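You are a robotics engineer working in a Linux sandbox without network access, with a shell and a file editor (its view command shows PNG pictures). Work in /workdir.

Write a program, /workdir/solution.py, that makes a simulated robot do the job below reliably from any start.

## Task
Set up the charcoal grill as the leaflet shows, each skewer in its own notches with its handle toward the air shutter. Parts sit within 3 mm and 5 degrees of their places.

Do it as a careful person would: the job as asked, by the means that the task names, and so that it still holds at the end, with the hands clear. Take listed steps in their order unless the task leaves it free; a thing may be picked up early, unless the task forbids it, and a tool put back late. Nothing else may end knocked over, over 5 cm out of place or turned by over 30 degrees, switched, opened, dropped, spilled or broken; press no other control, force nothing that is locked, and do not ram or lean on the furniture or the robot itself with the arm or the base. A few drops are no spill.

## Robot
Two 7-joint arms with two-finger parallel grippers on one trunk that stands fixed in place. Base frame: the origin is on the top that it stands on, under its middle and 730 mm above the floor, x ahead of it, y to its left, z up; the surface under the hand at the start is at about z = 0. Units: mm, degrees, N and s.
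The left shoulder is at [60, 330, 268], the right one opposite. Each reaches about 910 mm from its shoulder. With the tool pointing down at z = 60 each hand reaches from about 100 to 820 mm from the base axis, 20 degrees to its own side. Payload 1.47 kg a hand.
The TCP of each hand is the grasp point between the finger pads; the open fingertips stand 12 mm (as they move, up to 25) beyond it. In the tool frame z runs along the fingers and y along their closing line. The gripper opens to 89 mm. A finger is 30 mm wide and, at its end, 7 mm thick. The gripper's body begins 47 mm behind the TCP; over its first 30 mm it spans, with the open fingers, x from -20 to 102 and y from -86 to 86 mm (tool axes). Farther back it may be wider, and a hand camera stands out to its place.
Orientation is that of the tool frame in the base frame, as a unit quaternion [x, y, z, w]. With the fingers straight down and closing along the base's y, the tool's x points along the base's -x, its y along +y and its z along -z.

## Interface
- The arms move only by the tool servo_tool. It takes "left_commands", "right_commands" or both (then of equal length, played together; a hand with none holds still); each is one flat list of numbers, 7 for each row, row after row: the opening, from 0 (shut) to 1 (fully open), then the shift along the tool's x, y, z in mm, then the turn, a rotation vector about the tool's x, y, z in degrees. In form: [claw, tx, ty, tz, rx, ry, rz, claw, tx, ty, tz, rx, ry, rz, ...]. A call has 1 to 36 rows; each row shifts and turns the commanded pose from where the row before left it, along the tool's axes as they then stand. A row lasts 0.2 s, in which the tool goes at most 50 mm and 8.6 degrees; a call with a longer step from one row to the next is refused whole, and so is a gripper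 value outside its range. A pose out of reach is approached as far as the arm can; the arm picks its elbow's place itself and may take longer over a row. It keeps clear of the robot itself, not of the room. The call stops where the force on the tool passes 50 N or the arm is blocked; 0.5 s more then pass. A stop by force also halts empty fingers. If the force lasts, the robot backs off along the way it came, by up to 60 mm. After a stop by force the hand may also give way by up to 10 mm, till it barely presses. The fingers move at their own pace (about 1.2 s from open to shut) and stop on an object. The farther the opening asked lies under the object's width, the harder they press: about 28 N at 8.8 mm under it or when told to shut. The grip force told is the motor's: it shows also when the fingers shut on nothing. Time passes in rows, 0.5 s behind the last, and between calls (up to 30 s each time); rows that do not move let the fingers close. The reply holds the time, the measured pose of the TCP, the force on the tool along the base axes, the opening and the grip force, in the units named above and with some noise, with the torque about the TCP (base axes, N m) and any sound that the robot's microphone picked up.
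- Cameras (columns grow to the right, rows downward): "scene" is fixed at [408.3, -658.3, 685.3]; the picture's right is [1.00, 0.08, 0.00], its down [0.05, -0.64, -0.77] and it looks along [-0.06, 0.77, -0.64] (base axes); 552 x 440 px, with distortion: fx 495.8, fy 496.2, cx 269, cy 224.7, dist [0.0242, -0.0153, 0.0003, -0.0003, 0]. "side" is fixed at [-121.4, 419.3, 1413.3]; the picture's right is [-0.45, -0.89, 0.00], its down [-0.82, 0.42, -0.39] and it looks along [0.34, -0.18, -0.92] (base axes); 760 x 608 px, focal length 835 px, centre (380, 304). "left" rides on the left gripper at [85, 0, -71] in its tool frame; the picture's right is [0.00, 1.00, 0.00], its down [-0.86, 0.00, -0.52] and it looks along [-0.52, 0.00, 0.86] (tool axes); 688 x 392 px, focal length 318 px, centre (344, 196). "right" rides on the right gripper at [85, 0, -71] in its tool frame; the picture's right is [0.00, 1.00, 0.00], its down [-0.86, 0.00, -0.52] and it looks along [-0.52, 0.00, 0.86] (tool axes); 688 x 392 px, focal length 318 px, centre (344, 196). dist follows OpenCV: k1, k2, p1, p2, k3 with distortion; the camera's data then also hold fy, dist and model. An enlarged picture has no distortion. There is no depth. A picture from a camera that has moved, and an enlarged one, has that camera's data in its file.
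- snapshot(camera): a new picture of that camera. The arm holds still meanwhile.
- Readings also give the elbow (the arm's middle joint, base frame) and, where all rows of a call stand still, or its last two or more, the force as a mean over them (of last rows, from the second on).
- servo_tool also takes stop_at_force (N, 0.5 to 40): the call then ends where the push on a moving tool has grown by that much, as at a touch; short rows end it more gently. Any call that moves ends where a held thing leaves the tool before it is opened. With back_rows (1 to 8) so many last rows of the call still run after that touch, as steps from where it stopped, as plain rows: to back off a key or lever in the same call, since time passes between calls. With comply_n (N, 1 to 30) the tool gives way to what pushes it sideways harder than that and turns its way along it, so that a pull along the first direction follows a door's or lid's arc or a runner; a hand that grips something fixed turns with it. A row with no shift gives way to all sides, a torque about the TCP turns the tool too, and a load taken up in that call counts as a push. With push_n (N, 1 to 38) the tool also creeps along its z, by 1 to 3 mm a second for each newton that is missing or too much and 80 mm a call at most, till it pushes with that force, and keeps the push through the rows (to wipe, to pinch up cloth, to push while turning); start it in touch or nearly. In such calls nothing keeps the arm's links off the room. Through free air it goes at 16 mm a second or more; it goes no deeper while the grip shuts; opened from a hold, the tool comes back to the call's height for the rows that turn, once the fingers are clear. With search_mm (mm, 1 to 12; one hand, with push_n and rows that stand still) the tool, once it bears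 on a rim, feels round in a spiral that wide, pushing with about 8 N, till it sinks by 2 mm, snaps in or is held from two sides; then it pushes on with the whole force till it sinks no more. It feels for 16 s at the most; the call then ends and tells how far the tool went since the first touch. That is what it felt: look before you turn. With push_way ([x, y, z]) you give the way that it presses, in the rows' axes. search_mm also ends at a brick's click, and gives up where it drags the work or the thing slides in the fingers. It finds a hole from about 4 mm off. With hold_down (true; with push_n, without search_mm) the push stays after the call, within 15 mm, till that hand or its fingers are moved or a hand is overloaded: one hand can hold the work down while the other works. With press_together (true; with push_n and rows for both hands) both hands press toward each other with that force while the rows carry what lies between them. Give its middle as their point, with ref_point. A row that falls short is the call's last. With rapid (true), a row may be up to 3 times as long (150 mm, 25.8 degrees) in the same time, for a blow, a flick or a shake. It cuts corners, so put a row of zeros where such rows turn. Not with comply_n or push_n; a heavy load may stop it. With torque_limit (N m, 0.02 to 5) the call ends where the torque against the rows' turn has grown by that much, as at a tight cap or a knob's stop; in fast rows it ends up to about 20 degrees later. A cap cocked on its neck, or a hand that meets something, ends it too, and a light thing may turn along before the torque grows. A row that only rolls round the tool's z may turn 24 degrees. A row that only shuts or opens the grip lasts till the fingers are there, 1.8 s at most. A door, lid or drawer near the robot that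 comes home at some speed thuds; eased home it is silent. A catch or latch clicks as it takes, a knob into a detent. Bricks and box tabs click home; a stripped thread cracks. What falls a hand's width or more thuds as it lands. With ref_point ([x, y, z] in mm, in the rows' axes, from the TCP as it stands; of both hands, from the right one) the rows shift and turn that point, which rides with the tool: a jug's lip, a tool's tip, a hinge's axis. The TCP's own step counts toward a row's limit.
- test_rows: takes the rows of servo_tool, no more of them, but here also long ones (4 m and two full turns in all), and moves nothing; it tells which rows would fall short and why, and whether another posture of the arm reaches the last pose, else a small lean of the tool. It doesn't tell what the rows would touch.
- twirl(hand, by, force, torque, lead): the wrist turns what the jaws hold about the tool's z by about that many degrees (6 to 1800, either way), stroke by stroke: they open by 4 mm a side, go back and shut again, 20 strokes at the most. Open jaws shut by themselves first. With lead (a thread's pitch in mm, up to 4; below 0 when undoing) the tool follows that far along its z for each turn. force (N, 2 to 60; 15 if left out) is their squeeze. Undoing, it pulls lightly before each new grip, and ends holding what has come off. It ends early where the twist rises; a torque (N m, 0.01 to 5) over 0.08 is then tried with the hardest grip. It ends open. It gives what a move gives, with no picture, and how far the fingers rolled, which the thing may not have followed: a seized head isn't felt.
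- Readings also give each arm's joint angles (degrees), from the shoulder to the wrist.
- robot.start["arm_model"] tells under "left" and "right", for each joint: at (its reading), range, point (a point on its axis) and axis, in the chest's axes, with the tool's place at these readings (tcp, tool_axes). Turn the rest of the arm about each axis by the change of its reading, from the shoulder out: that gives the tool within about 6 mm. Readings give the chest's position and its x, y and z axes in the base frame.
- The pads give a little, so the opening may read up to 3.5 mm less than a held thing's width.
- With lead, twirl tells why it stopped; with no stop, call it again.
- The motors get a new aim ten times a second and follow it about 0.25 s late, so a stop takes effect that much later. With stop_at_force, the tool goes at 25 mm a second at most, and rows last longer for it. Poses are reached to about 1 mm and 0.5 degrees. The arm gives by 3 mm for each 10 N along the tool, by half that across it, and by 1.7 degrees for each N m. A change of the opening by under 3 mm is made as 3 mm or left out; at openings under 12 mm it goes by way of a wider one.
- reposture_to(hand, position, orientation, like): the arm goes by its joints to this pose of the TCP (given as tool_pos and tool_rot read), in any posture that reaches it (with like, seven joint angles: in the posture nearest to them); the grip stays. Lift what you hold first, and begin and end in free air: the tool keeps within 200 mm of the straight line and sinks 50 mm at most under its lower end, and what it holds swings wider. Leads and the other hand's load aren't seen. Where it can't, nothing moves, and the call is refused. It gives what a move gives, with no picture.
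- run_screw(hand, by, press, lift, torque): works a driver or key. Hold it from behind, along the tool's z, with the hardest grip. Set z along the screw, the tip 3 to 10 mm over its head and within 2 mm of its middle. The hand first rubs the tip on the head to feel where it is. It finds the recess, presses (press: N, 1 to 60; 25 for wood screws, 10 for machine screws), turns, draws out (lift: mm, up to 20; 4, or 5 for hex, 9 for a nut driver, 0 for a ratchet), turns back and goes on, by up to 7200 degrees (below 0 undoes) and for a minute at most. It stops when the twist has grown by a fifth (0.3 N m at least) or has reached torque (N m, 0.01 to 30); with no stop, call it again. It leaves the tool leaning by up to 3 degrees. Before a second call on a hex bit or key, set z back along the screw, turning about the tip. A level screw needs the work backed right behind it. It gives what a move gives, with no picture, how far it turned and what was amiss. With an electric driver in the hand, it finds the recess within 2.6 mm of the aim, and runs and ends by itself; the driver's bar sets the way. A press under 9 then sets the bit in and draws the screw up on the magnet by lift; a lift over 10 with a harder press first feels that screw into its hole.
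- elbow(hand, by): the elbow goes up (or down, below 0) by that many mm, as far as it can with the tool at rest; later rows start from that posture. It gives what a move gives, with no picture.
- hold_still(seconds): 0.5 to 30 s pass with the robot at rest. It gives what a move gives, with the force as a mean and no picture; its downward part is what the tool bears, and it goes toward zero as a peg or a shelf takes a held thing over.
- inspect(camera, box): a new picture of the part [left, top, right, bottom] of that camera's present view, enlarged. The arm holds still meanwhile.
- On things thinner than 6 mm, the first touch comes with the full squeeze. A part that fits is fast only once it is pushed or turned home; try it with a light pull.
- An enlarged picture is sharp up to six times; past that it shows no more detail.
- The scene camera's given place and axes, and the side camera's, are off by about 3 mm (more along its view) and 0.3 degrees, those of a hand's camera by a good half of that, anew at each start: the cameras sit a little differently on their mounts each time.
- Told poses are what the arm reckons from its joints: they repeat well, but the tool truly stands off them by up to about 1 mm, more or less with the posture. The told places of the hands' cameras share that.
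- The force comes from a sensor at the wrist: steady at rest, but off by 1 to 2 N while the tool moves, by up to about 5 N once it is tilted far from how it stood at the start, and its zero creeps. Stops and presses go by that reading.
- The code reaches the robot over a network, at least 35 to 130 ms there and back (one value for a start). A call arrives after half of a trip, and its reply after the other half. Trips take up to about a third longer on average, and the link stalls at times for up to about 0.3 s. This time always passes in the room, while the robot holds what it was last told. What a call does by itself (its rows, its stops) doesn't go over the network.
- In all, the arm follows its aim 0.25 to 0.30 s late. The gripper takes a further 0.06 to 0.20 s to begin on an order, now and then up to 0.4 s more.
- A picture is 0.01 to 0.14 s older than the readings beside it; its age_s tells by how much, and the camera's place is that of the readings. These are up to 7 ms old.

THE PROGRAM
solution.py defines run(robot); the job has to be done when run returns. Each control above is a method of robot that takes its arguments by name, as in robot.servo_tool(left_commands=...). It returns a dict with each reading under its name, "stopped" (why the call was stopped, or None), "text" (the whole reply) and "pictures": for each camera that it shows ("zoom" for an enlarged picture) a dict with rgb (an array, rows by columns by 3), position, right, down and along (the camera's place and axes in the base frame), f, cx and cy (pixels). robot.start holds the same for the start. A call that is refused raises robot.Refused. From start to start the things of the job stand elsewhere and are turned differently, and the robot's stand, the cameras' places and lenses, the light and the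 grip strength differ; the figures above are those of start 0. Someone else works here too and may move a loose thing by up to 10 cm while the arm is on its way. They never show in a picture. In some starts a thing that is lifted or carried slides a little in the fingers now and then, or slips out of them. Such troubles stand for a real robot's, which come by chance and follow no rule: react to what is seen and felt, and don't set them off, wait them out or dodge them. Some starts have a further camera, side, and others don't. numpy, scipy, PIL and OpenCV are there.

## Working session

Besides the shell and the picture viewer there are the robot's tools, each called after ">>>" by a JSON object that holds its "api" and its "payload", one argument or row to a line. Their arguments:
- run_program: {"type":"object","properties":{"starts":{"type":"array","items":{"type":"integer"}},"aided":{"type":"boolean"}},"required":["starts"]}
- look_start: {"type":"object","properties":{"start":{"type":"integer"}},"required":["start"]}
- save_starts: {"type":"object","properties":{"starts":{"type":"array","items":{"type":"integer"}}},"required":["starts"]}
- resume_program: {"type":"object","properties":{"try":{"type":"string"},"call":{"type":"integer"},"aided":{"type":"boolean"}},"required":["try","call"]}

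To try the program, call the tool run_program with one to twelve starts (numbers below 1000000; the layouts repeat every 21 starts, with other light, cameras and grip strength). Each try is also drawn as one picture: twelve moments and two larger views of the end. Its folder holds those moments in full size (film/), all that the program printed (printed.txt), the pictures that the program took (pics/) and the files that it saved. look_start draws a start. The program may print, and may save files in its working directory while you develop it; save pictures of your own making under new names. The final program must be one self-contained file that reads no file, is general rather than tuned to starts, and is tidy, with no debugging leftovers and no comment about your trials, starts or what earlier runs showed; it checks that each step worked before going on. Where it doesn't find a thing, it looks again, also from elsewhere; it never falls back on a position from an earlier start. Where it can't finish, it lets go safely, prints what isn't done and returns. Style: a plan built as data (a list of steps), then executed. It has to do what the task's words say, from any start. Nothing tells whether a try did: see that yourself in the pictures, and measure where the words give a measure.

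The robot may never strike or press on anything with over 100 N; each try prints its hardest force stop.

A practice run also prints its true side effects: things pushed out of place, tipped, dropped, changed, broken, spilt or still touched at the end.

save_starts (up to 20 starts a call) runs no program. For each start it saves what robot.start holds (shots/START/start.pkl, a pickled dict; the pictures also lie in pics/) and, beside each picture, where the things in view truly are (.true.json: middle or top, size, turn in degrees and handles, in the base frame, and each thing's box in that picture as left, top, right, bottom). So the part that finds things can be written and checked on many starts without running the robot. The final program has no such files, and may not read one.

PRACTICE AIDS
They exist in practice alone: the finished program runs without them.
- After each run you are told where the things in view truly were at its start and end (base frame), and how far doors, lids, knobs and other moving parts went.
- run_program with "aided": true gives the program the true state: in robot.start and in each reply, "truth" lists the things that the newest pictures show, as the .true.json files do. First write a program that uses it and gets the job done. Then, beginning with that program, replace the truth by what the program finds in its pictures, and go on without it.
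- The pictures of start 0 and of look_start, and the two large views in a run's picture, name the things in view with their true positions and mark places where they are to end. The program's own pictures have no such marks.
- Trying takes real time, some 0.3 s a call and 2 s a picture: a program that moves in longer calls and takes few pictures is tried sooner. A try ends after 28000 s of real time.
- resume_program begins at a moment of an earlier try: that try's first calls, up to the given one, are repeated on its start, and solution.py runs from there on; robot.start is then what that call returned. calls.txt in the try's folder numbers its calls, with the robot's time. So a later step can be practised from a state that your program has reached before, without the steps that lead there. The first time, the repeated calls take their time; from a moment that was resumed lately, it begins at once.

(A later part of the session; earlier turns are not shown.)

```bash
cd /workdir; cat runs/052_start106/log.txt | cut -c1-200; cut -c1-330 runs/052_start106/replies.txt | sed -n 8,24p
```

```text
[115 218s] in hand [-0.11 -0.4   0.04] [ 0.11 -0.36  0.08] 0.23 0.33 [ 1.2 -0.7 -1.8]
[115 218s] grill [-0.18 -0.09 -0.    0.01 -0.    0.11] 0.27
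[118 224s] in hand [-0.1  -0.38  0.05] [ 0.11 -0.36  0.08] 0.19 0.19 [ 1.  -0.8 -1.8]
[118 224s] grill [-0.36  0.01 -0.17 -0.    0.   -0.04] 0.27
[118 224s] ===== (0, 0)
[123 228s] entry [-0.77  0.2  -1.11 -0.11  0.19 -0.  ] [ 1.1 -0.4 -1.4] [ 0.03  0.14 -0.05]
[124 229s] leant [-0.27 -0.9   0.37  0.13 -0.13 -0.1 ] [ 0.  -0.3 -2.5] [ 0.11  0.33 -0.1 ]
[125 234s] lowered [-0.35  0.1  -1.45  0.28 -0.08  0.01] [ 1.  -0.2 -1.6] [ 0.02  0.13 -0.04]
[126 236s] tried stopped in row 7 (right hand): the force on the tool changed by as much as was asked; the commanded pose now lies on the row's line, as far along as the tool got [ 0.38  0.3  -1.76  0
[127 237s] RESULT (0, 0) True [ 0.15  1.77  0.12  1.   -0.04 -0.14]
[131 242s] in hand [-0.   -0.17 -0.23] [ 0.11 -0.36  0.08] 0.16 0.31 [ 1.3 -1.  -1.6]
[131 242s] TROUBLE the air shutter has slid in the fingers
[135 246s] in hand [-0.   -0.17 -0.22] [ 0.11 -0.36  0.08] 0.16 0.31 [ 1.3 -0.9 -1.5]
[135 246s] TROUBLE the air shutter has slid in the fingers
[139 249s] in hand [-0.01 -0.17 -0.23] [ 0.11 -0.36  0.08] 0.16 0.31 [ 1.3 -0.9 -1.6]
[139 249s] TROUBLE the air shutter has slid in the fingers
[143 252s] in hand [-0.   -0.17 -0.22] [ 0.11 -0.36  0.08] 0.16 0.31 [ 1.2 -0.9 -1.6]
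[143 252s] TROUBLE the air shutter has slid in the fingers
[147 256s] in hand [-0.   -0.17 -0.22] [ 0.11 -0.36  0.08] 0.16 0.31 [ 1.2 -1.  -1.7]
[147 256s] TROUBLE the air shutter has slid in the fingers
[151 259s] in hand [-0.   -0.17 -0.22] [ 0.11 -0.36  0.08] 0.16 0.31 [ 1.3 -0.9 -1.5]
[151 259s] TROUBLE the air shutter has slid in the fingers
[155 263s] in hand [-0.   -0.17 -0.22] [ 0.11 -0.36  0.08] 0.16 0.31 [ 1.3 -0.9 -1.7]
[155 263s] Traceback (most recent call last):
  File "solution.py", line 2122, in run
    try: _run(robot)
         ~~~~^^^^^^^
  File "solution.py", line 2142, in _run
    go(job,next(h for h in b.hands if h.name==E['hand']))
    ~~^^^^^^^^^^^^^^^^^^^^^^^^^^^^^^^^^^^^^^^^^^^^^^^^^^^
  File "solution.py", line 2156, in go
    job.insert(hand,step); job.review(step)
    ~~~~~~~~~~^^^^^^^^^^^
  File "solution.py", line 1949, in insert
    goal = self.over_grill(hand, step, wary=first)
  File "solution.py", line 1937, in over_grill
    self.see_load(hand, pictures[-1])
    ~~~~~~~~~~~~~^^^^^^^^^^^^^^^^^^^^
  File "solution.py", line 1834, in see_load
    raise Trouble(f'the {thing.name} has slid in the fingers')
<run_path>.Trouble: the air shutter has slid in the fingers

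[155 263s] cpu 2.88
122 servo_tool {'right_commands': (1, [0.0, -0.28, 0.04, -0.39, -0.23, 0.18, -0.13])} clock: 227.6 | left_tool_pos: [-94.4, 910.6, 355.5] | left_tool_rot: [0.886, 0.463, -0.001, 0.0] | left_ft_force: [0.1, 0.5, 0.4] | left_moment: [-0.07, 0.01, -0.02] | left_grip_width: 88.8 | left_grip_force: 0.0 | left_joint angles: [-103.5, 2
123 servo_tool {'right_commands': (1, [0.0, -0.29, 0.85, 0.81, 0.14, -0.11, 0.12])} clock: 228.4 | left_tool_pos: [-94.4, 910.6, 355.6] | left_tool_rot: [0.886, 0.463, -0.001, 0.0] | left_ft_force: [0.1, 0.4, 0.2] | left_moment: [-0.06, 0.0, -0.02] | left_grip_width: 88.8 | left_grip_force: 0.1 | left_joint angles: [-103.5, 29.5
124 servo_tool {'right_commands': (2, [0.0, 0.5, -0.23, -0.27, 0.07, -0.67, 0.06]), 'stop_at_force': 4} clock: 229.4 | left_tool_pos: [-94.4, 910.6, 355.5] | left_tool_rot: [0.886, 0.463, -0.001, 0.0] | left_ft_force: [0.1, 0.6, 0.3] | left_moment: [-0.08, 0.02, -0.01] | left_grip_width: 88.8 | left_grip_force: 0.1 | left_joint 
125 servo_tool {'right_commands': (20, [0.0, -0.82, -0.02, 0.87, -0.0, 0.01, -0.01]), 'stop_at_force': 4} clock: 234.1 | left_tool_pos: [-94.4, 910.6, 355.5] | left_tool_rot: [0.886, 0.463, -0.001, 0.0] | left_ft_force: [0.1, 0.7, 0.2] | left_moment: [-0.1, 0.01, -0.01] | left_grip_width: 88.8 | left_grip_force: 0.0 | left_joint
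126 servo_tool {'right_commands': (10, [0.0, -0.0, -0.4, 0.0, 0.0, 0.0, 0.0]), 'stop_at_force': 3} clock: 236.0 | left_tool_pos: [-94.4, 910.6, 355.5] | left_tool_rot: [0.886, 0.463, -0.001, 0.0] | left_ft_force: [0.0, 0.4, 0.2] | left_moment: [-0.07, -0.01, -0.01] | left_grip_width: 88.8 | left_grip_force: 0.2 | left_joint angl
127 servo_tool {'right_commands': (1, [0.0, 1.07, 0.61, -1.4, 0.15, 0.27, 0.04])} clock: 236.8 | left_tool_pos: [-94.4, 910.6, 355.5] | left_tool_rot: [0.886, 0.463, -0.001, 0.0] | left_ft_force: [0.1, 0.5, 0.3] | left_moment: [-0.08, 0.01, -0.01] | left_grip_width: 88.8 | left_grip_force: 0.2 | left_joint angles: [-103.5, 29.5,
128 servo_tool {'right_commands': (12, [0.0, 6.36, -0.02, -7.34, -0.0, -0.0, -0.0])} clock: 239.9 | left_tool_pos: [-94.4, 910.6, 355.5] | left_tool_rot: [0.886, 0.463, -0.001, 0.0] | left_ft_force: [0.0, 0.5, 0.2] | left_moment: [-0.08, -0.01, -0.01] | left_grip_width: 88.8 | left_grip_force: 0.0 | left_joint angles: [-103.5, 2
129 reposture_to {'hand': 'right'} clock: 240.9 | left_tool_pos: [-94.4, 910.6, 355.6] | left_tool_rot: [0.886, 0.463, -0.001, 0.0] | left_ft_force: [0.0, 0.4, 0.2] | left_moment: [-0.07, -0.01, -0.01] | left_grip_width: 88.8 | left_grip_force: 0.0 | left_joint angles: [-103.5, 29.5, -2.3, 55.8, 1.1, 94.8, -50.3] | left_elbow: [
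130 hold_still {'seconds': 0.7} clock: 242.2 | left_tool_pos: [-94.4, 910.6, 355.5] | left_tool_rot: [0.886, 0.463, -0.001, 0.0] | left_ft_force: [0.1, 0.5, 0.3] | left_mean force: [0.04, 0.51, 0.25] | left_moment: [-0.08, 0.01, -0.01] | left_grip_width: 88.8 | left_grip_force: 0.1 | left_joint angles: [-103.5, 29.5, -2.3, 55.7,
132 servo_tool {'right_commands': (1, [0.0, 0.0, 0.0, 0.0, 0.0, 0.0, 0.0])} clock: 243.3 | left_tool_pos: [-94.4, 910.6, 355.5] | left_tool_rot: [0.886, 0.463, -0.001, 0.0] | left_ft_force: [0.1, 0.5, 0.3] | left_mean force: [0.06, 0.48, 0.24] | left_moment: [-0.08, 0.0, -0.01] | left_grip_width: 88.8 | left_grip_force: 0.0 | le
133 reposture_to {'hand': 'right'} clock: 244.3 | left_tool_pos: [-94.4, 910.6, 355.5] | left_tool_rot: [0.886, 0.463, -0.001, 0.0] | left_ft_force: [0.0, 0.5, 0.2] | left_moment: [-0.08, -0.02, -0.02] | left_grip_width: 88.8 | left_grip_force: 0.1 | left_joint angles: [-103.5, 29.5, -2.3, 55.7, 1.1, 94.8, -50.3] | left_elbow: [
134 hold_still {'seconds': 0.7} clock: 245.6 | left_tool_pos: [-94.4, 910.6, 355.5] | left_tool_rot: [0.886, 0.463, -0.001, 0.0] | left_ft_force: [0.2, 0.5, 0.0] | left_mean force: [0.06, 0.48, 0.23] | left_moment: [-0.08, 0.02, 0.0] | left_grip_width: 88.8 | left_grip_force: 0.2 | left_joint angles: [-103.5, 29.5, -2.3, 55.7, 1
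136 servo_tool {'right_commands': (1, [0.0, 0.0, 0.0, 0.0, 0.0, 0.0, 0.0])} clock: 246.7 | left_tool_pos: [-94.4, 910.6, 355.5] | left_tool_rot: [0.886, 0.463, -0.001, 0.0] | left_ft_force: [0.3, 0.6, 0.2] | left_mean force: [0.06, 0.48, 0.22] | left_moment: [-0.1, 0.03, -0.01] | left_grip_width: 88.8 | left_grip_force: 0.1 | le
137 reposture_to {'hand': 'right'} clock: 247.7 | left_tool_pos: [-94.4, 910.6, 355.5] | left_tool_rot: [0.886, 0.463, -0.001, 0.0] | left_ft_force: [0.1, 0.4, 0.1] | left_moment: [-0.06, 0.01, -0.01] | left_grip_width: 88.8 | left_grip_force: 0.2 | left_joint angles: [-103.5, 29.5, -2.3, 55.7, 1.1, 94.8, -50.3] | left_elbow: [1
138 hold_still {'seconds': 0.7} clock: 249.0 | left_tool_pos: [-94.4, 910.6, 355.5] | left_tool_rot: [0.886, 0.463, -0.001, 0.0] | left_ft_force: [0.0, 0.4, 0.1] | left_mean force: [0.06, 0.47, 0.2] | left_moment: [-0.06, -0.01, -0.01] | left_grip_width: 88.8 | left_grip_force: 0.1 | left_joint angles: [-103.5, 29.5, -2.3, 55.7,
140 servo_tool {'right_commands': (1, [0.0, 0.0, 0.0, 0.0, 0.0, 0.0, 0.0])} clock: 250.1 | left_tool_pos: [-94.4, 910.6, 355.5] | left_tool_rot: [0.886, 0.463, -0.001, 0.0] | left_ft_force: [0.1, 0.4, 0.1] | left_mean force: [0.08, 0.47, 0.18] | left_moment: [-0.06, 0.0, 0.0] | left_grip_width: 88.8 | left_grip_force: 0.0 | left
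141 reposture_to {'hand': 'right'} clock: 251.1 | left_tool_pos: [-94.4, 910.6, 355.5] | left_tool_rot: [0.886, 0.463, -0.001, 0.0] | left_ft_force: [0.0, 0.5, 0.3] | left_moment: [-0.07, -0.01, 0.0] | left_grip_width: 88.8 | left_grip_force: 0.1 | left_joint angles: [-103.5, 29.5, -2.3, 55.7, 1.1, 94.8, -50.3] | left_elbow: [13
```

```bash
cd /workdir; cat dev/ov.py; dev/py dev/ov.py 052_start106 118 131 131n
```

```text
from lib import *
import glob
KIND={n:k for n,k,_ in SCENE}
def kept(run):
    f=open(f'/workdir/runs/{run}/kept.pkl','rb'); out=[]
    while True:
        try: out.append(pickle.load(f))
        except EOFError: break
    files=sorted(x for x in glob.glob(f'/workdir/runs/{run}/pics/*.png') if not x.split('/')[-1].startswith('000'))
    files.sort(key=lambda x:int(x.split('/')[-1].split('_')[0]))
    for e,x in zip(out,files[max(len(files)-len(out),0):]): e['file']=x
    for e in out:
        if e['table'] is None: e['table'],e['mount']=next(((o['table'],o['mount']) for o in out if o['hand']==e['hand'] and o['table'] is not None),(None,CAMERA))
    return out
def pic(e):
    rgb=cv2.imread(e['file'])[:,:,::-1].copy(); p=Picture(dict(rgb=rgb,f=317.7,cx=344,cy=196),e['tool'],e['opening'],e['mount']); p.rgb=rgb
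    if e['table'] is not None: p.balance(e['table'])
    return p
def things(e): return [Thing(n,KIND[n],T,s) for n,T,s in e['things']]
def draw(e,on=True,zoom=1):
    p=pic(e); th=things(e); im=(255*(p.rgb[:,:,::-1]/255.)**.7).astype(np.uint8)
    if zoom!=1: im=cv2.resize(im,None,fx=zoom,fy=zoom,interpolation=cv2.INTER_CUBIC)
    for t in th if on else ():
        tr=Traces(p,t.kind.shape,t.pose,solids(o for o in th if o is not t),2)
        if not len(tr.index): continue
        _,v,w=tr.nearest(.4); P=(tr.pixels+.5)*zoom-.5
        for a,n,vv in zip(P,tr.normals,v):
            tt=n[::-1]*[1,-1]*1.2; cv2.line(im,tuple(((a-tt)*16).astype(int)),tuple(((a+tt)*16).astype(int)),(0,255,0) if vv>.2 else (0,0,255),1,cv2.LINE_AA,4)
    cv2.putText(im,str(e['call']),(3,14),0,.5,(0,0,255),1); return im
if __name__=='__main__':
    ims=[]
    for a in sys.argv[1:]:
        if '_' in a: K=kept(a)
        else: ims.append(draw(min(K,key=lambda e:abs(e['call']-int(a.rstrip('n')))),not a.endswith('n')))
    mont(ims,'v/a.png',2)
```

View /workdir/v/a.png

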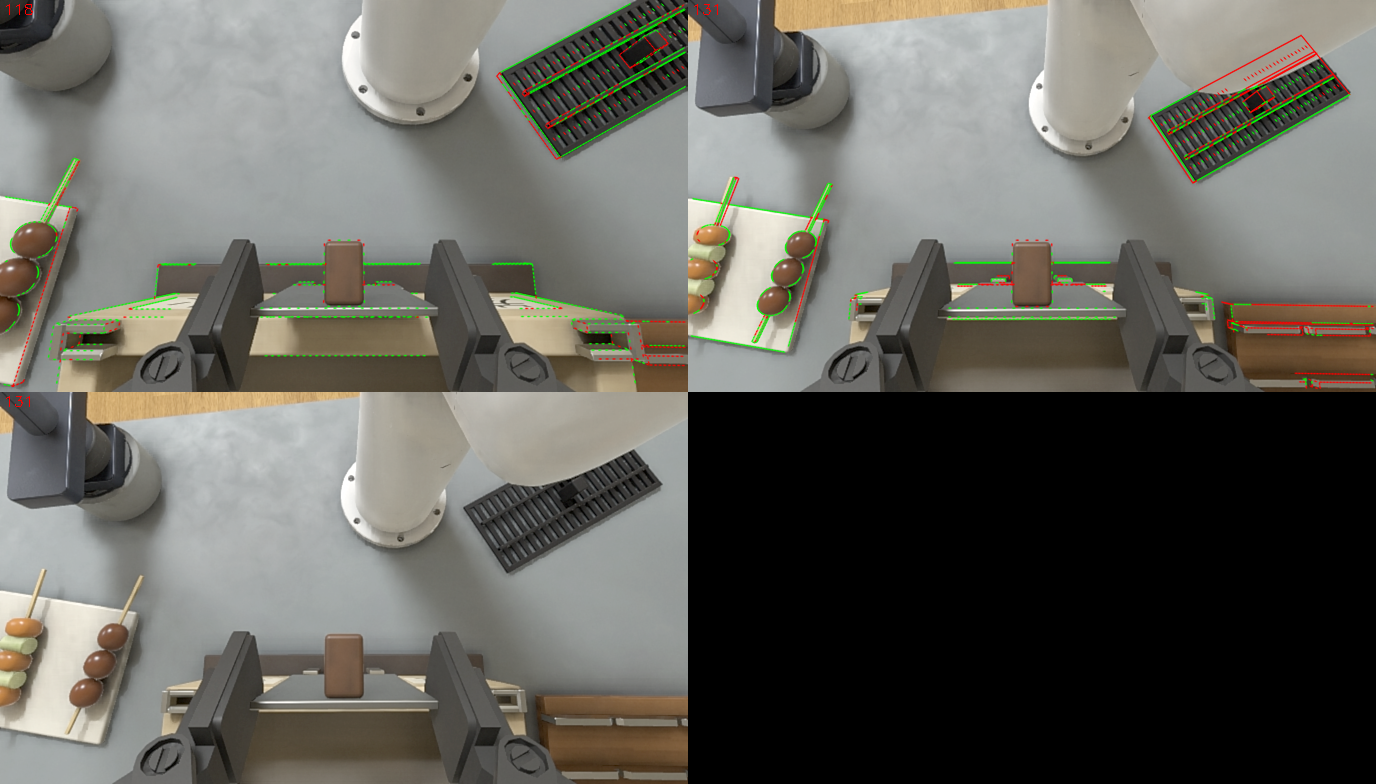

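```bash
cd /workdir; cat dev/t_inh.py; cat src/d_vision.py
```

```text
from ov import *
import glob
for run in sys.argv[1:]:
    K=kept(run)
    for e in K:
        if e['load']!=13: continue
        p=pic(e); th=things(e); t=th[13]; pads=e['tool']@pose((fingertip(64)-8)*Z); oth=[o for o in th if o is not t]
        if abs(e['opening']-64)>3: continue
        out=[]
        for x,z,shift,turn in [(0,0,1.5,.5),(0,0,2,3)]+[(x,z,5,7.5) for x in (0,13,-13) for z in (0,13)]:
            T,s,_=measure(t.kind.shape,pads@pose((x,0,z))@inv(pads)@t.pose,[p],(shift,.3,shift,.3,turn,.3),oth,pads)
            o=offset(t.pose,T); out.append((round(s,2),round(o[1],1),round(o[2],1),round(o[3],1)))
        print(run[4:],e['call'],'up',t.pose[2,2].round(1),*[tuple(map(float,o)) for o in (out[0],out[1],max(out[2:]))])


# ---------------------------------------------------------------- pictures

class Picture:
    """A hand camera's picture, with the tool's pose and what of the gripper is in the way."""

    def __init__(self, shot, tool, opening, mount):
        rgb = shot['rgb'].astype(np.float32)
        self.tool, self.mount = tool, mount
        self.novelty = self.smoothness = np.ones(rgb.shape[:2], np.float32)     # in each pixel, how much an edge and coal count
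        self.fingers = finger_boxes(opening) + [0, 0, 0, 2, 2, 2, 0]
        self.f, self.centre = shot['f'], np.array([shot['cx'], shot['cy']]) - 0.5
        self.size = np.array(rgb.shape[1::-1])
        tone = cv2.GaussianBlur(np.sqrt(255 * rgb), (0, 0), 0.7)
        self.tone = 2 * tone - tone.mean(-1, keepdims=True)
        logs = np.log(cv2.GaussianBlur(rgb, (0, 0), 0.7) + 4)
        self.colour = np.dstack([logs.mean(-1), logs[..., 0] - logs[..., 1], logs[..., 1] - logs[..., 2]])

    def balance(self, table):
        """Makes the colours relative to the table's, whose brightness follows the camera's exposure."""
        self.colour -= table
        some = self.colour[::4, ::4].reshape(-1, 3)
        some = some[(np.abs(some) < [0.6, 0.035, 0.035]).all(1), 0]
        self.colour[..., 0] -= np.percentile(np.r_[some, np.zeros(500)], 60)

    @property
    def pose(self):
        return self.tool @ self.mount

    def pixels(self, points):
        """Where points of the base frame fall in the picture, and how far ahead of the camera they are."""
        local = apply(inv(self.pose), points)
        depth = np.maximum(local[..., 2], 1)
        return local[..., :2] / depth[..., None] * self.f + self.centre, depth

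    def on_level(self, pixels, z):
        """The x and y at which the sight lines through the pixels reach a height."""
        rays = np.c_[(pixels - self.centre) / self.f, np.ones(len(pixels))] @ self.pose[:3, :3].T
        return self.pose[:2, 3] + rays[:, :2] * (z - self.pose[2, 3]) / np.minimum(rays[:, 2:], -0.01)

    @cached_property
    def edge_pixels(self):
        """The pixels on edges, with the edges' directions and strengths."""
        dx, dy = (cv2.Sobel(self.tone, -1, *order) / 4 for order in ((1, 0), (0, 1)))
        xx, yy, xy = ((a * b).sum(-1) for a, b in ((dx, dx), (dy, dy), (dx, dy)))
        slope, turn = np.sqrt(xx + yy), np.arctan2(2 * xy, xx - yy) / 2
        pixels, normals = np.dstack(np.meshgrid(*map(np.arange, self.size))), np.dstack([np.cos(turn), np.sin(turn)])
        crest = (slope > 8) & (slope >= sample(slope, pixels + normals)) & (slope > sample(slope, pixels - normals))
        return pixels[crest], normals[crest][:, ::-1] * [1, -1], (slope[crest] - 5) / (slope[crest] + 15)

    def shows(self, points, kinds):
        """How well the points have the palette's colours."""
        pixels, depth = self.pixels(points)
        return likeness(sample(self.colour, pixels), kinds) * np.where((kinds == COAL) & (depth < 450), sample(self.smoothness, pixels), 1)

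    def without(self, things):
        """A copy in which the edges of the things count little.

        A fallen stick lies along the ribs of the grate, so it is told from that by being smooth instead."""
        rest, blank = copy.copy(self), np.ones(self.novelty.shape, np.uint8)
        for thing in things:
            if thing.kind is GRATE and thing.seated:
                fine, coarse = (cv2.GaussianBlur(self.colour[..., 0], (0, 0), width) for width in (0.8, 2.2))
                rest.smoothness = 1 / (1 + (cv2.erode(cv2.medianBlur(np.abs(fine - coarse), 5), None) / 0.04) ** 4)
            else:
                points, _, shows = thing.kind.shape.outline(apply(inv(thing.pose), self.pose[:3, 3]))
                points = apply(thing.pose, points[shows])
                columns, rows = np.rint(self.pixels(points[self.sees(points)])[0]).astype(int).T
                blank[rows, columns] = 0
        rest.novelty = np.clip(cv2.distanceTransform(blank, cv2.DIST_L2, 3) / 2 - 0.5, 0.3, 1)
        return rest

    def overlooks(self, point):
        """Whether a point is in the picture, near and seen steeply enough for judging what is there."""
        sight = self.pose[:3, 3] - point
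        return self.sees(point[None])[0] and norm(sight) < 650 and sight[2] > 0.7 * norm(sight)

    def sees(self, points, screens=()):
        """Which of the points are in the picture, hidden neither by the fingers nor by the screens (poses and boxes)."""
        pixels, depth = self.pixels(points)
        seen = (depth > 25) & (pixels > 3).all(1) & (pixels < self.size - 4).all(1)
        for T, boxes in [(self.tool, self.fingers), *screens]:
            back = inv(T)
            seen[seen] = ~hidden_by(boxes, apply(back, points[seen]), apply(back, self.pose[:3, 3]))
        return seen


def sample(image, pixels):
    pixels = pixels.astype(np.float32)
    return cv2.remap(image, pixels[..., 0], pixels[..., 1], cv2.INTER_LINEAR, borderMode=cv2.BORDER_REPLICATE)


class Traces:
    """What a picture shows across each visible edge sample of a shape, up to reach mm to either side."""

    def __init__(self, picture, shape, T, screens, reach, most=2000, across=None):
        eye = picture.pose[:3, 3]
        points, sides, shows = shape.outline(apply(inv(T), eye))
        points, sides, along = apply(T, points), sides @ T[:3, :3].T, shape.edges[:, 3:6] @ T[:3, :3].T
        shows &= np.abs((unit(points - eye) * along).sum(1)) < 0.97
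        if across is not None:
            shows &= np.abs(along @ across) < 0.8
        shows[shows] = picture.sees(points[shows], screens)
        self.index = np.flatnonzero(shows)[::1 + shows.sum() // most]
        self.points, self.sides = points[self.index], sides[self.index]
        self.slack = 0.05 * shape.edges[self.index, 12]         # rounded outlines are less exact
        if len(self.index) == 0:
            return
        pixels = picture.pixels(self.points)[0]
        tangents = unit(picture.pixels(self.points + 0.1 * along[self.index])[0] - pixels)
        normals = tangents[:, ::-1] * [1, -1]
        gain = ((picture.pixels(self.points + 0.1 * self.sides)[0] - pixels) * normals).sum(1) * 10
        normals *= np.sign(gain)[:, None]
        self.pixels, self.normals, self.step = pixels, normals, 0.5 / np.abs(gain)      # mm per half pixel
        self.half = int(reach / np.median(self.step)) + 4
        steps = np.arange(-self.half - 3, self.half + 4) / 2
        lines = pixels[:, None] + steps[:, None] * normals[:, None]
        back, middle, ahead = (sample(picture.tone, lines + shift * tangents[:, None]) for shift in (-1.5, 0, 1.5))
        tone, drift = (back + middle + ahead) / 3, (ahead - back) / 3
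        slope, slant = norm(tone[:, 4:] - tone[:, :-4], axis=-1), norm(drift[:, 4:] + drift[:, 2:-2] + drift[:, :-4], axis=-1)
        before, here, after = slope[:, :-2], slope[:, 1:-1], slope[:, 2:]
        inside = likeness(sample(picture.colour, lines[:, :-6]), shape.colours[self.index, None])
        square = np.sqrt(np.maximum(here ** 2 - 0.8 * slant[:, 1:-1] ** 2, 0))      # an edge that runs another way does not count
        strength = np.maximum(square - 3, 0) / (here + 10) * (0.3 + 0.7 * inside) * sample(picture.novelty, lines[:, 3:-3])
        self.peaks = np.where((here >= before) & (here > after), strength, 0)
        fine = (before - after) / (2 * np.minimum(before - 2 * here + after, -1e-6))
        self.offsets = (np.arange(-self.half, self.half + 1) + np.clip(fine, -0.5, 0.5)) * self.step[:, None]

    def rates(self, about):
        """How far each sample moves outward, in mm, for each mm and degree that the shape moves in the frame about."""
        sides = self.sides @ about[:3, :3]
        return np.c_[sides, np.radians(np.cross(apply(inv(about), self.points), sides))]

    def support(self, shifts, tolerance):
        """For each column of shifts (mm), the sum of the edge strengths found that near to the samples."""
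        ramp = np.arange(self.peaks.shape[1]) * (self.step / (tolerance + 3 * self.step))[:, None]
        field = np.maximum(np.maximum.accumulate(self.peaks + ramp, 1) - ramp,
                           np.maximum.accumulate((self.peaks - ramp)[:, ::-1], 1)[:, ::-1] + ramp)
        columns = np.clip(shifts / self.step[:, None] + (self.half + 0.5), 0, 2 * self.half).astype(int)
        return np.take_along_axis(field, columns, 1).sum(0)

    def nearest(self, tolerance):
        """For each sample, how far out the best edge near it lies, how strong that is, and its weight in a fit."""
        width = (tolerance + self.slack + 2 * self.step)[:, None]
        votes = self.peaks / (1 + (self.offsets / width) ** 2) ** 2
        rows, best = np.arange(len(votes)), votes.argmax(1)
        return self.offsets[rows, best], votes[rows, best], votes[rows, best] / (1 + (4 * self.step) ** 2)


def fit(shape, T, pictures, spread, screens=(), about=None):
    """Moves a shape from T onto its edges in the pictures. spread holds the likely error in the frame about.

    Returns the pose, the strength of its edges all round (0 to 1) and how many edge samples were in view."""
    about = pose(T[:3, 3]) if about is None else about
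    spread, moved, random = np.array(spread, float), np.zeros(6), np.random.default_rng(0)
    levers = np.median(norm(np.cross(apply(inv(about) @ T, shape.edges[:, :3])[:, None], np.eye(3)), axis=-1), 0)
    doubt = max(*spread[:3], *np.radians(spread[3:]) * levers)

    def placed():
        return about @ nudge(moved) @ inv(about) @ T

    def traces(reach, most):
        found = [Traces(p, shape, placed(), screens, reach, most) for p in pictures]
        return [t for t in found if len(t.index)]

    for scale in (1.0, 0.3) if doubt > 2.5 else (1.0,):
        found = traces(3 * doubt * scale, 60 + 400 // max(len(pictures), 1))
        count, best = sum(len(t.index) for t in found), np.zeros(6)
        for share in (scale, scale / 2, scale / 4) if count else ():
            tries = best + np.vstack([np.zeros(6), random.normal(size=(700, 6)) * spread * share])
            score = sum(t.support(t.rates(about) @ tries.T, doubt * share) for t in found) / count
            best = tries[np.argmax(score - 0.003 * (((moved + tries) / spread) ** 2).sum(1))]
        moved += best
    for tolerance in (1.0, 0.6, 0.4, 0.4):
        found = traces(2.0, 2000)
        if not found:
            return T, 0.0, 0
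        rates = np.vstack([t.rates(about) for t in found])
        errors, votes, weights = np.hstack([t.nearest(tolerance) for t in found])
        normal = rates.T @ (weights[:, None] * rates) + np.diag(spread ** -2)
        moved += np.linalg.solve(normal, rates.T @ (weights * errors) - moved / spread ** 2)
    sectors = shape.sectors[np.concatenate([t.index for t in found])]
    counts = np.bincount(sectors)
    strengths = np.bincount(sectors, votes) / np.maximum(counts, 1)
    return placed(), math.exp(np.average(np.log(strengths + 0.02), weights=counts / (counts + 8))), len(votes)


def slid(shape, T, pictures, screens, reach):
    """Slides a shape lengthwise, by up to reach mm, to where the edges across it fit best."""
    way = T[:3, np.ptp(shape.points, axis=0).argmax()]
    shifts = np.arange(-reach, reach + 0.1, 0.5)
    found = [Traces(p, shape, T, screens, reach, across=way) for p in pictures]
    score = sum(t.support(np.outer(t.sides @ way, shifts), 0.7) for t in found if len(t.index)) + 1e-3
    return pose(way * shifts[np.argmax(score * (1 - 0.1 * np.abs(shifts) / reach))]) @ T


def colour_match(shape, T, pictures, screens):
    """How well the shape's faces have their colours in the pictures (0 to 1), and the most of them that one shows.

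    Those that look up count most, as the others lie in shade or mirror the table."""
    points, weights = apply(T, shape.faces), 0.2 + shape.facing(apply(inv(T), T[:3, 3] + 2000 * Z))
    total, weight, most = 0, 0.2, 0
    for picture in pictures:
        facing = shape.facing(apply(inv(T), picture.pose[:3, 3]))
        seen = np.flatnonzero(facing)[picture.sees(points[facing], screens)]
        if len(seen):
            total += weights[seen] @ picture.shows(points[None, seen], shape.face_colours[seen])[0]
            weight += weights[seen].sum()
            most = max(most, len(seen) / facing.sum())
    return total / weight, most
```

```bash
cd /workdir; dev/py dev/t_inh.py 052_start106 051_start117 051_start108 051_start115 051_start116 050_start107 050_start133 | cut -c1-150; grep -h "slid in" runs/05[01]*/printed.txt | sort | uniq -c
```

```text
start106 115 up 1.0 (0.23, -0.3, -0.2, 0.0) (0.23, -0.2, -0.3, 0.1) (0.33, 14.0, -6.6, 8.3)
start106 118 up 1.0 (0.19, -0.1, -0.2, 0.0) (0.19, 0.0, -0.3, 0.1) (0.17, 0.6, -9.1, -0.3)
start106 131 up 1.0 (0.16, -0.3, -0.1, -0.2) (0.22, -1.6, -0.5, -1.1) (0.31, 14.8, -6.4, 8.5)
start106 135 up 1.0 (0.16, -0.3, -0.1, -0.2) (0.22, -1.5, -0.5, -1.1) (0.31, 14.8, -6.5, 8.5)
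start106 139 up 1.0 (0.16, -0.3, -0.1, -0.2) (0.22, -1.6, -0.5, -1.1) (0.31, 14.8, -6.4, 8.5)
start106 143 up 1.0 (0.16, -0.3, -0.1, -0.2) (0.22, -1.6, -0.5, -1.1) (0.31, 14.8, -6.4, 8.5)
start106 147 up 1.0 (0.16, -0.3, -0.1, -0.2) (0.22, -1.5, -0.5, -1.1) (0.31, 14.8, -6.4, 8.5)
start106 151 up 1.0 (0.16, -0.3, -0.1, -0.2) (0.21, -1.5, -0.5, -1.1) (0.31, 14.8, -6.4, 8.5)
start106 155 up 1.0 (0.16, -0.3, -0.1, -0.2) (0.22, -1.6, -0.5, -1.1) (0.31, 14.8, -6.4, 8.5)
start117 91 up 0.3 (0.28, -0.1, 0.2, -0.1) (0.28, -0.1, 0.3, -0.2) (0.28, -0.1, 0.3, -0.2)
start117 96 up 0.3 (0.27, -0.1, -0.1, -0.0) (0.27, -0.1, -0.1, -0.0) (0.27, -0.1, -0.2, 0.0)
start117 147 up 0.3 (0.15, 0.3, 0.1, -0.1) (0.1, -9.3, -0.5, -6.2) (0.11, -10.2, 8.4, -6.0)
start117 153 up 1.0 (0.07, -0.1, -0.0, -0.0) (0.13, -3.2, -0.4, -2.0) (0.16, 18.7, -4.1, 11.1)
start117 158 up 0.3 (0.06, 0.2, 0.0, 0.0) (0.09, -4.4, -0.3, -2.9) (0.11, 17.5, -14.6, 9.3)
start117 201 up 0.3 (0.09, 1.1, -0.6, -0.0) (0.1, 1.0, -0.5, -0.3) (0.12, 2.4, 5.1, -1.7)
start117 206 up 0.3 (0.12, 0.2, -0.5, -0.1) (0.12, -0.1, -0.5, -0.5) (0.13, 5.2, -9.6, 5.6)
start117 255 up 0.3 (0.18, 0.3, -0.1, 0.0) (0.22, -1.0, -0.4, -0.8) (0.22, -1.0, -1.2, -0.8)
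start117 317 up 0.3 (0.26, 0.4, -0.2, -0.0) (0.3, -0.6, -0.4, -0.6) (0.3, 1.8, -7.4, 0.9)
start117 323 up 1.0 (0.2, 0.2, 0.0, -0.0) (0.23, -1.1, -0.1, -0.8) (0.24, 2.1, -17.8, 0.9)
start117 326 up 1.0 (0.22, 0.2, 0.0, -0.0) (0.26, -1.0, -0.1, -0.7) (0.25, 1.9, -7.1, 1.0)
start117 360 up 1.0 (0.16, -0.6, -0.1, 0.0) (0.11, 1.2, -0.0, 1.1) (0.27, -0.2, -17.7, 0.4)
start117 363 up 1.0 (0.12, -0.2, -0.1, 0.0) (0.11, 6.0, 0.6, 3.8) (0.2, 0.3, -17.7, 0.4)
start117 824 up 0.1 (0.18, 0.0, -0.0, -0.0) (0.18, -0.0, -0.1, -0.1) (0.14, -1.6, -17.1, -2.4)
start117 831 up 0.3 (0.18, 0.0, -0.1, -0.1) (0.18, -0.1, -0.1, -0.2) (0.22, 15.8, -15.5, 8.4)
start117 900 up 0.3 (0.2, 0.0, -0.4, 0.0) (0.2, 0.1, -0.6, 0.1) (0.2, -0.0, -1.1, 0.3)
start117 904 up 0.3 (0.31, -0.1, -0.4, -0.0) (0.31, -0.1, -0.6, 0.0) (0.31, -0.1, -0.8, 0.1)
start117 949 up 0.3 (0.35, -0.1, -0.0, 0.1) (0.35, 0.2, 0.0, 0.4) (0.35, 0.6, 0.2, 1.0)
start117 953 up 0.3 (0.32, -0.1, -0.1, 0.1) (0.33, 0.3, 0.0, 0.4) (0.33, 0.6, 0.2, 1.1)
start117 998 up 0.3 (0.26, -2.5, 0.9, -0.2) (0.36, -5.4, 0.3, -2.8) (0.37, -5.7, 0.2, -3.1)
start117 1002 up 0.3 (0.28, -0.5, -0.1, -0.1) (0.35, -2.6, -0.6, -2.1) (0.36, -3.2, -0.8, -2.7)
start108 98 up 0.3 (0.18, 0.2, -0.0, 0.0) (0.18, 0.3, -0.1, 0.0) (0.18, 0.3, -0.3, 0.0)
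start108 144 up 0.3 (0.22, 0.1, -0.0, -0.0) (0.25, -1.5, -0.3, -1.0) (0.25, -1.5, -0.5, -1.0)
start108 150 up 1.0 (0.27, 0.1, -0.0, 0.0) (0.28, -0.1, 0.1, -0.1) (0.34, -1.5, 0.5, -0.9)
start108 153 up 1.0 (0.27, 0.1, -0.0, 0.0) (0.34, -1.5, 0.0, -0.9) (0.34, -1.5, 0.5, -0.9)
start115 99 up 0.3 (0.27, 0.8, -0.1, 0.2) (0.27, 0.9, -0.3, 0.3) (0.28, 0.9, -1.2, 0.3)
start115 104 up 1.0 (0.23, 0.3, -0.0, 0.2) (0.24, 0.5, -0.2, 0.4) (0.35, -14.8, -10.4, -8.2)
start115 110 up 0.3 (0.28, 0.6, -0.2, 0.1) (0.28, 0.6, -0.3, 0.1) (0.28, 0.5, -0.9, 0.1)
start115 159 up 0.3 (0.18, 0.3, -0.1, 0.1) (0.18, 0.4, -0.2, 0.1) (0.18, 0.4, -0.8, 0.1)
start115 165 up 1.0 (0.32, -0.4, -0.1, -0.1) (0.32, -0.5, -0.2, -0.1) (0.32, -0.5, -0.9, -0.1)
start115 171 up 0.3 (0.22, 0.2, -0.1, -0.0) (0.22, 0.2, -0.2, -0.0) (0.23, 0.2, -1.2, -0.0)
start115 221 up 0.3 (0.13, -0.3, -0.2, -0.0) (0.13, -0.3, -0.2, -0.0) (0.16, 13.6, -6.2, 8.1)
start115 226 up 1.0 (0.21, 0.2, -0.2, 0.2) (0.22, 0.4, -0.1, 0.4) (0.25, 12.2, 2.1, 7.9)
start115 229 up 1.0 (0.22, -0.5, -0.1, -0.1) (0.22, -0.6, -0.2, -0.2) (0.2, -0.2, -6.8, -0.5)
start116 94 up 0.3 (0.15, 0.4, -0.1, 0.0) (0.15, 0.4, -0.2, -0.0) (0.16, 17.2, -15.3, 8.8)
start116 99 up 0.3 (0.24, 0.4, -0.0, -0.0) (0.24, 0.3, -0.1, -0.0) (0.24, 0.4, -0.4, -0.0)
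start116 146 up 0.3 (0.18, -0.0, 0.0, -0.1) (0.18, -0.1, -0.0, -0.2) (0.18, -0.1, -0.0, -0.2)
start116 151 up 1.0 (0.12, -0.8, -0.3, 0.2) (0.14, -0.2, -0.3, 0.7) (0.18, 11.4, -5.7, 7.4)
start116 154 up 1.0 (0.12, -0.5, -0.2, 0.1) (0.14, 0.2, -0.2, 0.5) (0.16, 3.0, -17.2, 0.9)
start107 91 up 0.3 (0.31, 0.4, -0.2, -0.3) (0.32, -0.1, -0.0, -0.7) (0.32, -0.0, -0.1, -0.7)
start107 96 up 0.3 (0.27, -0.2, 0.0, -0.1) (0.27, -0.5, 0.1, -0.3) (0.28, -0.4, 1.1, 0.1)
start107 137 up 0.3 (0.17, 0.4, -0.0, 0.0) (0.17, 0.4, -0.1, 0.1) (0.17, 13.1, -7.2, 5.6)
start107 142 up 1.0 (0.21, 0.1, -0.1, 0.1) (0.21, 0.2, -0.1, 0.1) (0.27, 11.2, 8.7, 7.8)
start107 145 up 1.0 (0.21, 0.2, -0.0, 0.0) (0.21, 0.2, -0.0, 0.0) (0.21, 7.4, 7.9, 5.1)
start133 102 up 0.3 (0.14, -0.2, -0.1, 0.0) (0.14, -0.2, -0.1, 0.0) (0.14, 13.8, -6.4, 8.1)
start133 108 up 1.0 (0.24, -0.2, -0.2, 0.0) (0.25, -0.2, -0.2, 0.0) (0.33, 12.2, 2.2, 7.9)
start133 111 up 1.0 (0.24, -0.2, -0.1, -0.1) (0.24, -0.4, -0.2, -0.2) (0.2, 0.4, -9.1, -0.5)
      1 air shutter into its guides: the air shutter has slid in the fingers
      2 first charcoal stick onto the grate: the charcoal stick has slid in the fingers
```

```bash
cd /workdir; cat src/d_search.py | sed -n 1,140p; cat src/b_shapes.py
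```

```text
# ---------------------------------------------------------------- searching

SURE = 0.14         # a fit with less sureness than this is not trusted
FAINT = 0.07        # with less than this, a thing is not where it was expected
NEAREST_WALL = 660  # until the wall behind the table has been seen, it is taken to be this near


def ranked(options):
    """Options that begin with their score, the best first."""
    return sorted(options, key=lambda option: -option[0])


class Chart:
    """What some pictures show of a region besides the known things, as maps from above at any height."""

    CELL, WAYS = 4, 12

    def __init__(self, pictures, low, high, known=()):
        self.pictures, self.known, self.low = pictures, known, np.array(low, float)
        xs, ys = (np.arange(a, b, self.CELL) for a, b in zip(low, high))
        self.grid = np.stack(np.meshgrid(xs, ys, [0.0], indexing='ij'), -1)[:, :, 0]
        self.seen, self.maps = {}, {}

    def weights(self, z):
        """How much each picture counts in each cell at this height."""
        if z not in self.seen:
            coarse = self.grid[1::3, 1::3] + z * Z
            screens = solids(thing for thing in self.known if thing.kind.tall)
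            self.seen[z] = [p.sees(coarse.reshape(-1, 3), screens).reshape(coarse.shape[:2]) for p in self.pictures]
        seen = np.array([cv2.resize(np.float32(s), self.grid.shape[1::-1]) for s in self.seen[z]])
        return zip(self.pictures, seen / (seen.sum(0) + 0.4))

    @cached_property
    def strange_edges(self):
        """For each picture, the edge pixels that belong to none of the known things."""
        strange = {}
        for picture in self.pictures:
            free = picture.without(self.known).novelty.T[tuple(picture.edge_pixels[0].T)] > 0.4
            strange[picture] = [values[free] for values in picture.edge_pixels]
        return strange

    def edges(self, z):
        """For each direction, the map of the edges that run that way."""
        if z not in self.maps:
            total = 0
            for picture, weight in self.weights(z):
                pixels, tangents, strengths = self.strange_edges[picture]
                points = picture.on_level(pixels, z)
                ways = picture.on_level(pixels + tangents, z) - points
                ways = np.rint(np.arctan2(ways[:, 1], ways[:, 0]) / np.pi * self.WAYS).astype(int) % self.WAYS
                cells = np.rint((points - self.low) / self.CELL).astype(int)
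                inside = (cells >= 0).all(1) & (cells < weight.shape).all(1)
                layer = np.zeros((*weight.shape, self.WAYS), np.float32)
                np.maximum.at(layer, (*cells[inside].T, ways[inside]), strengths[inside])
                layer = np.maximum(layer, 0.7 * np.maximum(np.roll(layer, 1, 2), np.roll(layer, -1, 2)))
                total = total + weight[..., None] * np.maximum(layer, 0.7 * cv2.dilate(layer, None))
            self.maps[z] = np.moveaxis(total - 0.5 * cv2.blur(total, (9, 9)), 2, 0).copy()
        return self.maps[z]

    def colour(self, z, index):
        """The map of a colour of the palette."""
        if (z, index) not in self.maps:
            self.maps[z, index] = sum(weight * picture.shows(self.grid + z * Z, index) for picture, weight in self.weights(z))
        return self.maps[z, index]

    def way(self, heading):
        return round(heading / 180 * self.WAYS) % self.WAYS

    def total(self, marks, yaw):
        """With a thing's origin in each cell and at this yaw, the mean of the maps under its marks."""
        rows, columns = self.grid.shape[:2]
        total, turn = np.zeros((rows, columns), np.float32), pose(z=yaw)[:2, :2] / self.CELL
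        for point, way, colour in marks:
            i, j = np.rint(turn @ point[:2]).astype(int)
            z = 6 * round(point[2] / 6)
            if abs(i) < rows and abs(j) < columns:
                layer = self.colour(z, colour) if way is None else self.edges(z)[self.way(way + yaw)]
                total[max(-i, 0):rows + min(-i, 0), max(-j, 0):columns + min(-j, 0)] += (
                    layer[max(i, 0):rows + min(i, 0), max(j, 0):columns + min(j, 0)])
        return total / max(len(marks), 1)

    def gaps(self, z, obstacles):
        """How far each cell at this height is from the obstacles."""
        coarse = self.grid[1::3, 1::3] + z * Z
        gaps = clearance(obstacles, coarse.reshape(-1, 1, 3), enough=100.0).reshape(coarse.shape[:2])
        return cv2.resize(gaps, self.grid.shape[1::-1])

    def scores(self, marks, yaw):
        """With a thing's origin in each cell and at this yaw, how well its edges and colours show."""
        edges, faces, beside = (self.total(some, yaw) for some in marks)
        return edges * np.sqrt(cv2.dilate(np.maximum(faces - 0.5 * beside, 0), None) + 0.02)

    def ground(self, i, j, yaw):
        return pose(self.grid[i, j], z=yaw)

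    def candidates(self, kind, rest, allowed=True):
        """The best few ground poses in the allowed cells for a thing lying as rest, each with its score."""
        marks = top_view(kind.shape, rest)
        size = max(norm(point[:2]) for point, *_ in marks[0])
        period = 180 if len(kind.twins) > 1 and np.allclose(rest[:3, :3], np.eye(3)) else 360
        peaks, found = [], []
        for yaw in np.linspace(0, period, int(period * np.clip(size / 400, 1 / 6, 1 / 2.5)), endpoint=False):
            score = self.scores(marks, yaw) * allowed
            for _ in range(4):
                i, j = np.unravel_index(score.argmax(), score.shape)
                peaks.append((score[i, j], self.ground(i, j, yaw), yaw))
                score[max(i - 5, 0):i + 6, max(j - 5, 0):j + 6] = -1
        for score, T, yaw in ranked(peaks):
            if len(found) < 8 and all(norm((T - U)[:3, 3]) > 22 or 30 < (yaw - turn) % period < period - 30 for _, U, turn in found):
                found.append((score, T, yaw))
        return [(score, T) for score, T, _ in found if score > 0]


class Heap(Chart):
    """A chart for a thing that has fallen onto the known things, and lies as it would settle on them."""

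    def __init__(self, pictures, low, high, known, kind):
        super().__init__(pictures, low, high, known)
        self.margin = int(2 * kind.radius / self.CELL)
        heights = np.zeros(np.add(self.grid.shape[:2], 2 * self.margin), np.int16)
        for thing in known:
            points = apply(thing.pose, surface_points(thing.kind.shape.boxes, self.CELL))
            cells = np.rint((points[:, :2] - self.low) / self.CELL).astype(int) + self.margin
            inside = (cells >= 0).all(1) & (cells < heights.shape).all(1)
            np.maximum.at(heights, tuple(cells[inside].T), points[inside, 2].astype(np.int16))
        self.kind, self.heights, self.stacks, self.steep = kind, heights, {}, False
        self.under = self.cells = self.planes = None    # the thing's underside; where it is off the table, and its slopes and height there

    def stack(self, way, colour):
        """The maps of a colour, or of the edges that run one way, at all heights."""
        if (way, colour) not in self.stacks:
            self.stacks[way, colour] = np.array([self.colour(z, colour) if way is None else self.edges(z)[way] for z in range(0, 180, 6)])
        return self.stacks[way, colour]

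    def total(self, marks, yaw):
        total, turn = np.zeros(self.grid.shape[:2], np.float32), pose(z=yaw)[:2, :2] / self.CELL
        found, planes = np.zeros(len(self.cells[0]), np.float32), self.planes[self.cells]
        for point, way, colour in marks:


# ---------------------------------------------------------------- shapes

# Brightness, red over green and green over blue, as logarithms relative to the table: mean and spread.
COLOURS = {
    'table': ((0.0, 0.0, 0.0), (0.5, 0.04, 0.04)),
    'clay': ((-0.2, 0.16, 0.28), (0.9, 0.06, 0.11)),
    'umber': ((-1.2, 0.19, 0.2), (0.6, 0.09, 0.13)),
    'wood': ((-0.25, 0.39, 0.43), (0.6, 0.08, 0.1)),
    'white': ((0.55, 0.06, 0.06), (0.3, 0.05, 0.06)),
    'steel': ((0.0, 0.07, 0.09), (0.8, 0.04, 0.05)),
    'polished': ((0.35, 0.04, 0.04), (0.7, 0.05, 0.08)),
    'iron': ((-1.3, 0.02, -0.01), (0.6, 0.1, 0.1)),
    'coal': ((-0.95, 0.04, 0.0), (0.45, 0.06, 0.07)),
    'rubber': ((-1.0, 0.06, 0.07), (0.5, 0.1, 0.1)),
    'bamboo': ((0.3, 0.15, 0.28), (0.5, 0.07, 0.12)),
    'chicken': ((-0.25, 0.5, 0.66), (0.6, 0.1, 0.16)),
    'leek': ((0.35, 0.0, 0.31), (0.5, 0.06, 0.1)),
    'pepper': ((-0.55, -0.5, 0.86), (0.8, 0.16, 0.3)),
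    'meat': ((-0.8, 0.52, 0.39), (0.6, 0.1, 0.13)),
}
PALETTE = np.array(list(COLOURS.values()), np.float32)
STEEL, GLINT = list(COLOURS).index('steel'), np.array([(0.6, 0.01, -0.02), (0.25, 0.03, 0.035)], np.float32)
COAL = list(COLOURS).index('coal')
ROUND = 2.5     # an edge with a larger radius shows only as a silhouette


def likeness(colours, kind):
    """How well colours match the palette's entry, from 0 to 1. Steel may also glint."""
    def mismatch(entry):
        return (((colours - entry[..., 0, :]) / entry[..., 1, :]) ** 2).sum(-1)

    least = mismatch(PALETTE[kind])
    if np.any(kind == STEEL):
        least = np.where(kind == STEEL, np.minimum(least, mismatch(GLINT)), least)
    return 1 / (1 + least / 4) ** 2


def edge(start, end, normals, radius=0.0, spacing=3.0):
    """Samples along an edge between two faces: centre of its rounding, direction, both normals, radius."""
    length = norm(end - start)
    count = max(1, int(length / spacing)) if length > 2 else 0
    inset = radius * (normals[0] + normals[1]) / (1 + normals[0] @ normals[1])
    rows = np.tile(np.r_[start - inset, unit(end - start), normals[0], normals[1], radius], (count, 1))
    rows[:, :3] += (np.arange(count)[:, None] + 0.5) / max(count, 1) * (end - start)
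    return rows


def prism(corners, y, radius=0.0):
    """The edges of a polygon in the x-z plane (corners anticlockwise) drawn out over the range y."""
    corners = np.array([(x, 0, z) for x, z in corners], float)
    ends = np.array([(0, y[0], 0), (0, y[1], 0)], float)
    sides = unit(np.roll(corners, -1, 0) - corners)
    normals = np.cross((0, 1, 0), sides)
    rows = []
    for i, corner in enumerate(corners):
        if normals[i - 1] @ sides[i] < 0:
            rows.append(edge(corner + ends[0], corner + ends[1], (normals[i - 1], normals[i]), radius))
        for end, way in zip(ends, (-1, 1)):
            rows.append(edge(corner + end, corners[(i + 1) % len(corners)] + end, (normals[i], np.array([0, way, 0])), radius))
    return np.vstack(rows)


def box_edges(b):
    """The edges of a box; a well-rounded one is given by its outline from above."""
    (x0, y0, z0), (x1, y1, z1) = b[:3] - b[3:6], b[:3] + b[3:6]
    if b[6] < ROUND:
        return prism([(x0, z0), (x1, z0), (x1, z1), (x0, z1)], (y0, y1), b[6])
    turns, up = np.radians(np.arange(5, 360, 10)), np.array([0, 0, 1])
    out = np.c_[np.cos(turns), np.sin(turns), 0 * turns]
    return np.c_[b[:3] + np.sign(out) * (b[3:6] - b[6]), np.cross(up, out), unit(0.2 * out + up), unit(0.2 * out - up),
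                 np.full(len(out), b[6])]


class Shape:
    """A rigid thing made of pieces: a colour, its boxes and, where those are too coarse, its true edges."""

    def __init__(self, *pieces, bulk=()):
        kinds = [list(COLOURS).index(piece[0]) for piece in pieces]
        self.boxes = np.array([b for piece in pieces for b in piece[1]] + list(bulk))
        self.cores = self.boxes - 0.43 * self.boxes[:, 6:] * [0, 0, 0, 1, 1, 1, 0]
        self.points = surface_points(self.cores, 12)
        owners = np.repeat(kinds, [len(piece[1]) for piece in pieces])
        inner = self.cores[:len(owners)] - [0, 0, 0, 1.2, 1.2, 1.2, 0]
        faces = surface_points(inner, 2 + np.ptp(self.points, axis=0).max() / 50)
        self.faces, self.middle = np.random.default_rng(0).permutation(faces)[:300], faces.mean(0)
        self.face_colours = owners[np.argmin([distance_to(b[None], self.faces) for b in inner], 0)]
        edges = [np.vstack(given or [self.without_seams(box_edges(b)) for b in solid]) for _, solid, *given in pieces]
        self.edges, self.colours = np.vstack(edges), np.repeat(kinds, [len(e) for e in edges])
        low, size = self.edges[:, :3].min(0), np.ptp(self.edges[:, :3], axis=0) + 1e-6
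        flat = ((self.edges[:, :3] - low) / size - 0.5)[:, np.argsort(size)[1:]]
        crosswise = np.abs(self.edges[:, 3 + size.argmax()]) < 0.8
        self.sectors = np.rint(np.arctan2(*flat.T) / np.pi * 4).astype(int) % 8 + 8 * crosswise + 16 * self.colours

    def without_seams(self, edges):
        """Leaves out the edges that lie inside the thing or where two of its boxes join flush."""
        centres, _, n1, n2, radius = np.split(edges, [3, 6, 9, 12], 1)
        a, b, c = (distance_to(self.boxes, centres + (radius + 0.6) * way) < 0 for way in (n1 - n2, n2 - n1, n1 + n2))
        return edges[(radius[:, 0] > ROUND) | ~((a ^ b) & ~c | a & b)]

    def facing(self, eye):
        """Which of the face samples the eye sees."""
        return ~hidden_by(self.cores, self.faces + 2.5 * unit(eye - self.faces), eye)

    def outline(self, eye):
        """Each edge sample as the eye sees it: its point, the way out of the body, and whether it shows."""
        centres, along, n1, n2, radius = np.split(self.edges, [3, 6, 9, 12], 1)
        sight = eye - centres
        f1, f2 = (sight * n1).sum(1) > 0, (sight * n2).sum(1) > 0
        side = unit(np.cross(along, sight))
        side *= np.sign((side * (n1 + n2)).sum(1, keepdims=True))
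        out = np.where((f1 ^ f2)[:, None], side, unit(n1 + n2))
        points = centres + radius * out
        shows = (f1 ^ f2) | f1 & (radius[:, 0] < ROUND)
        shows[shows] = ~hidden_by(self.cores, points[shows] + 0.1 * out[shows], eye)
        return points, side, shows
```

```bash
cd /workdir; dev/py dev/ov.py 051_start117 326 360 363 153
```

```text
(no output)
```

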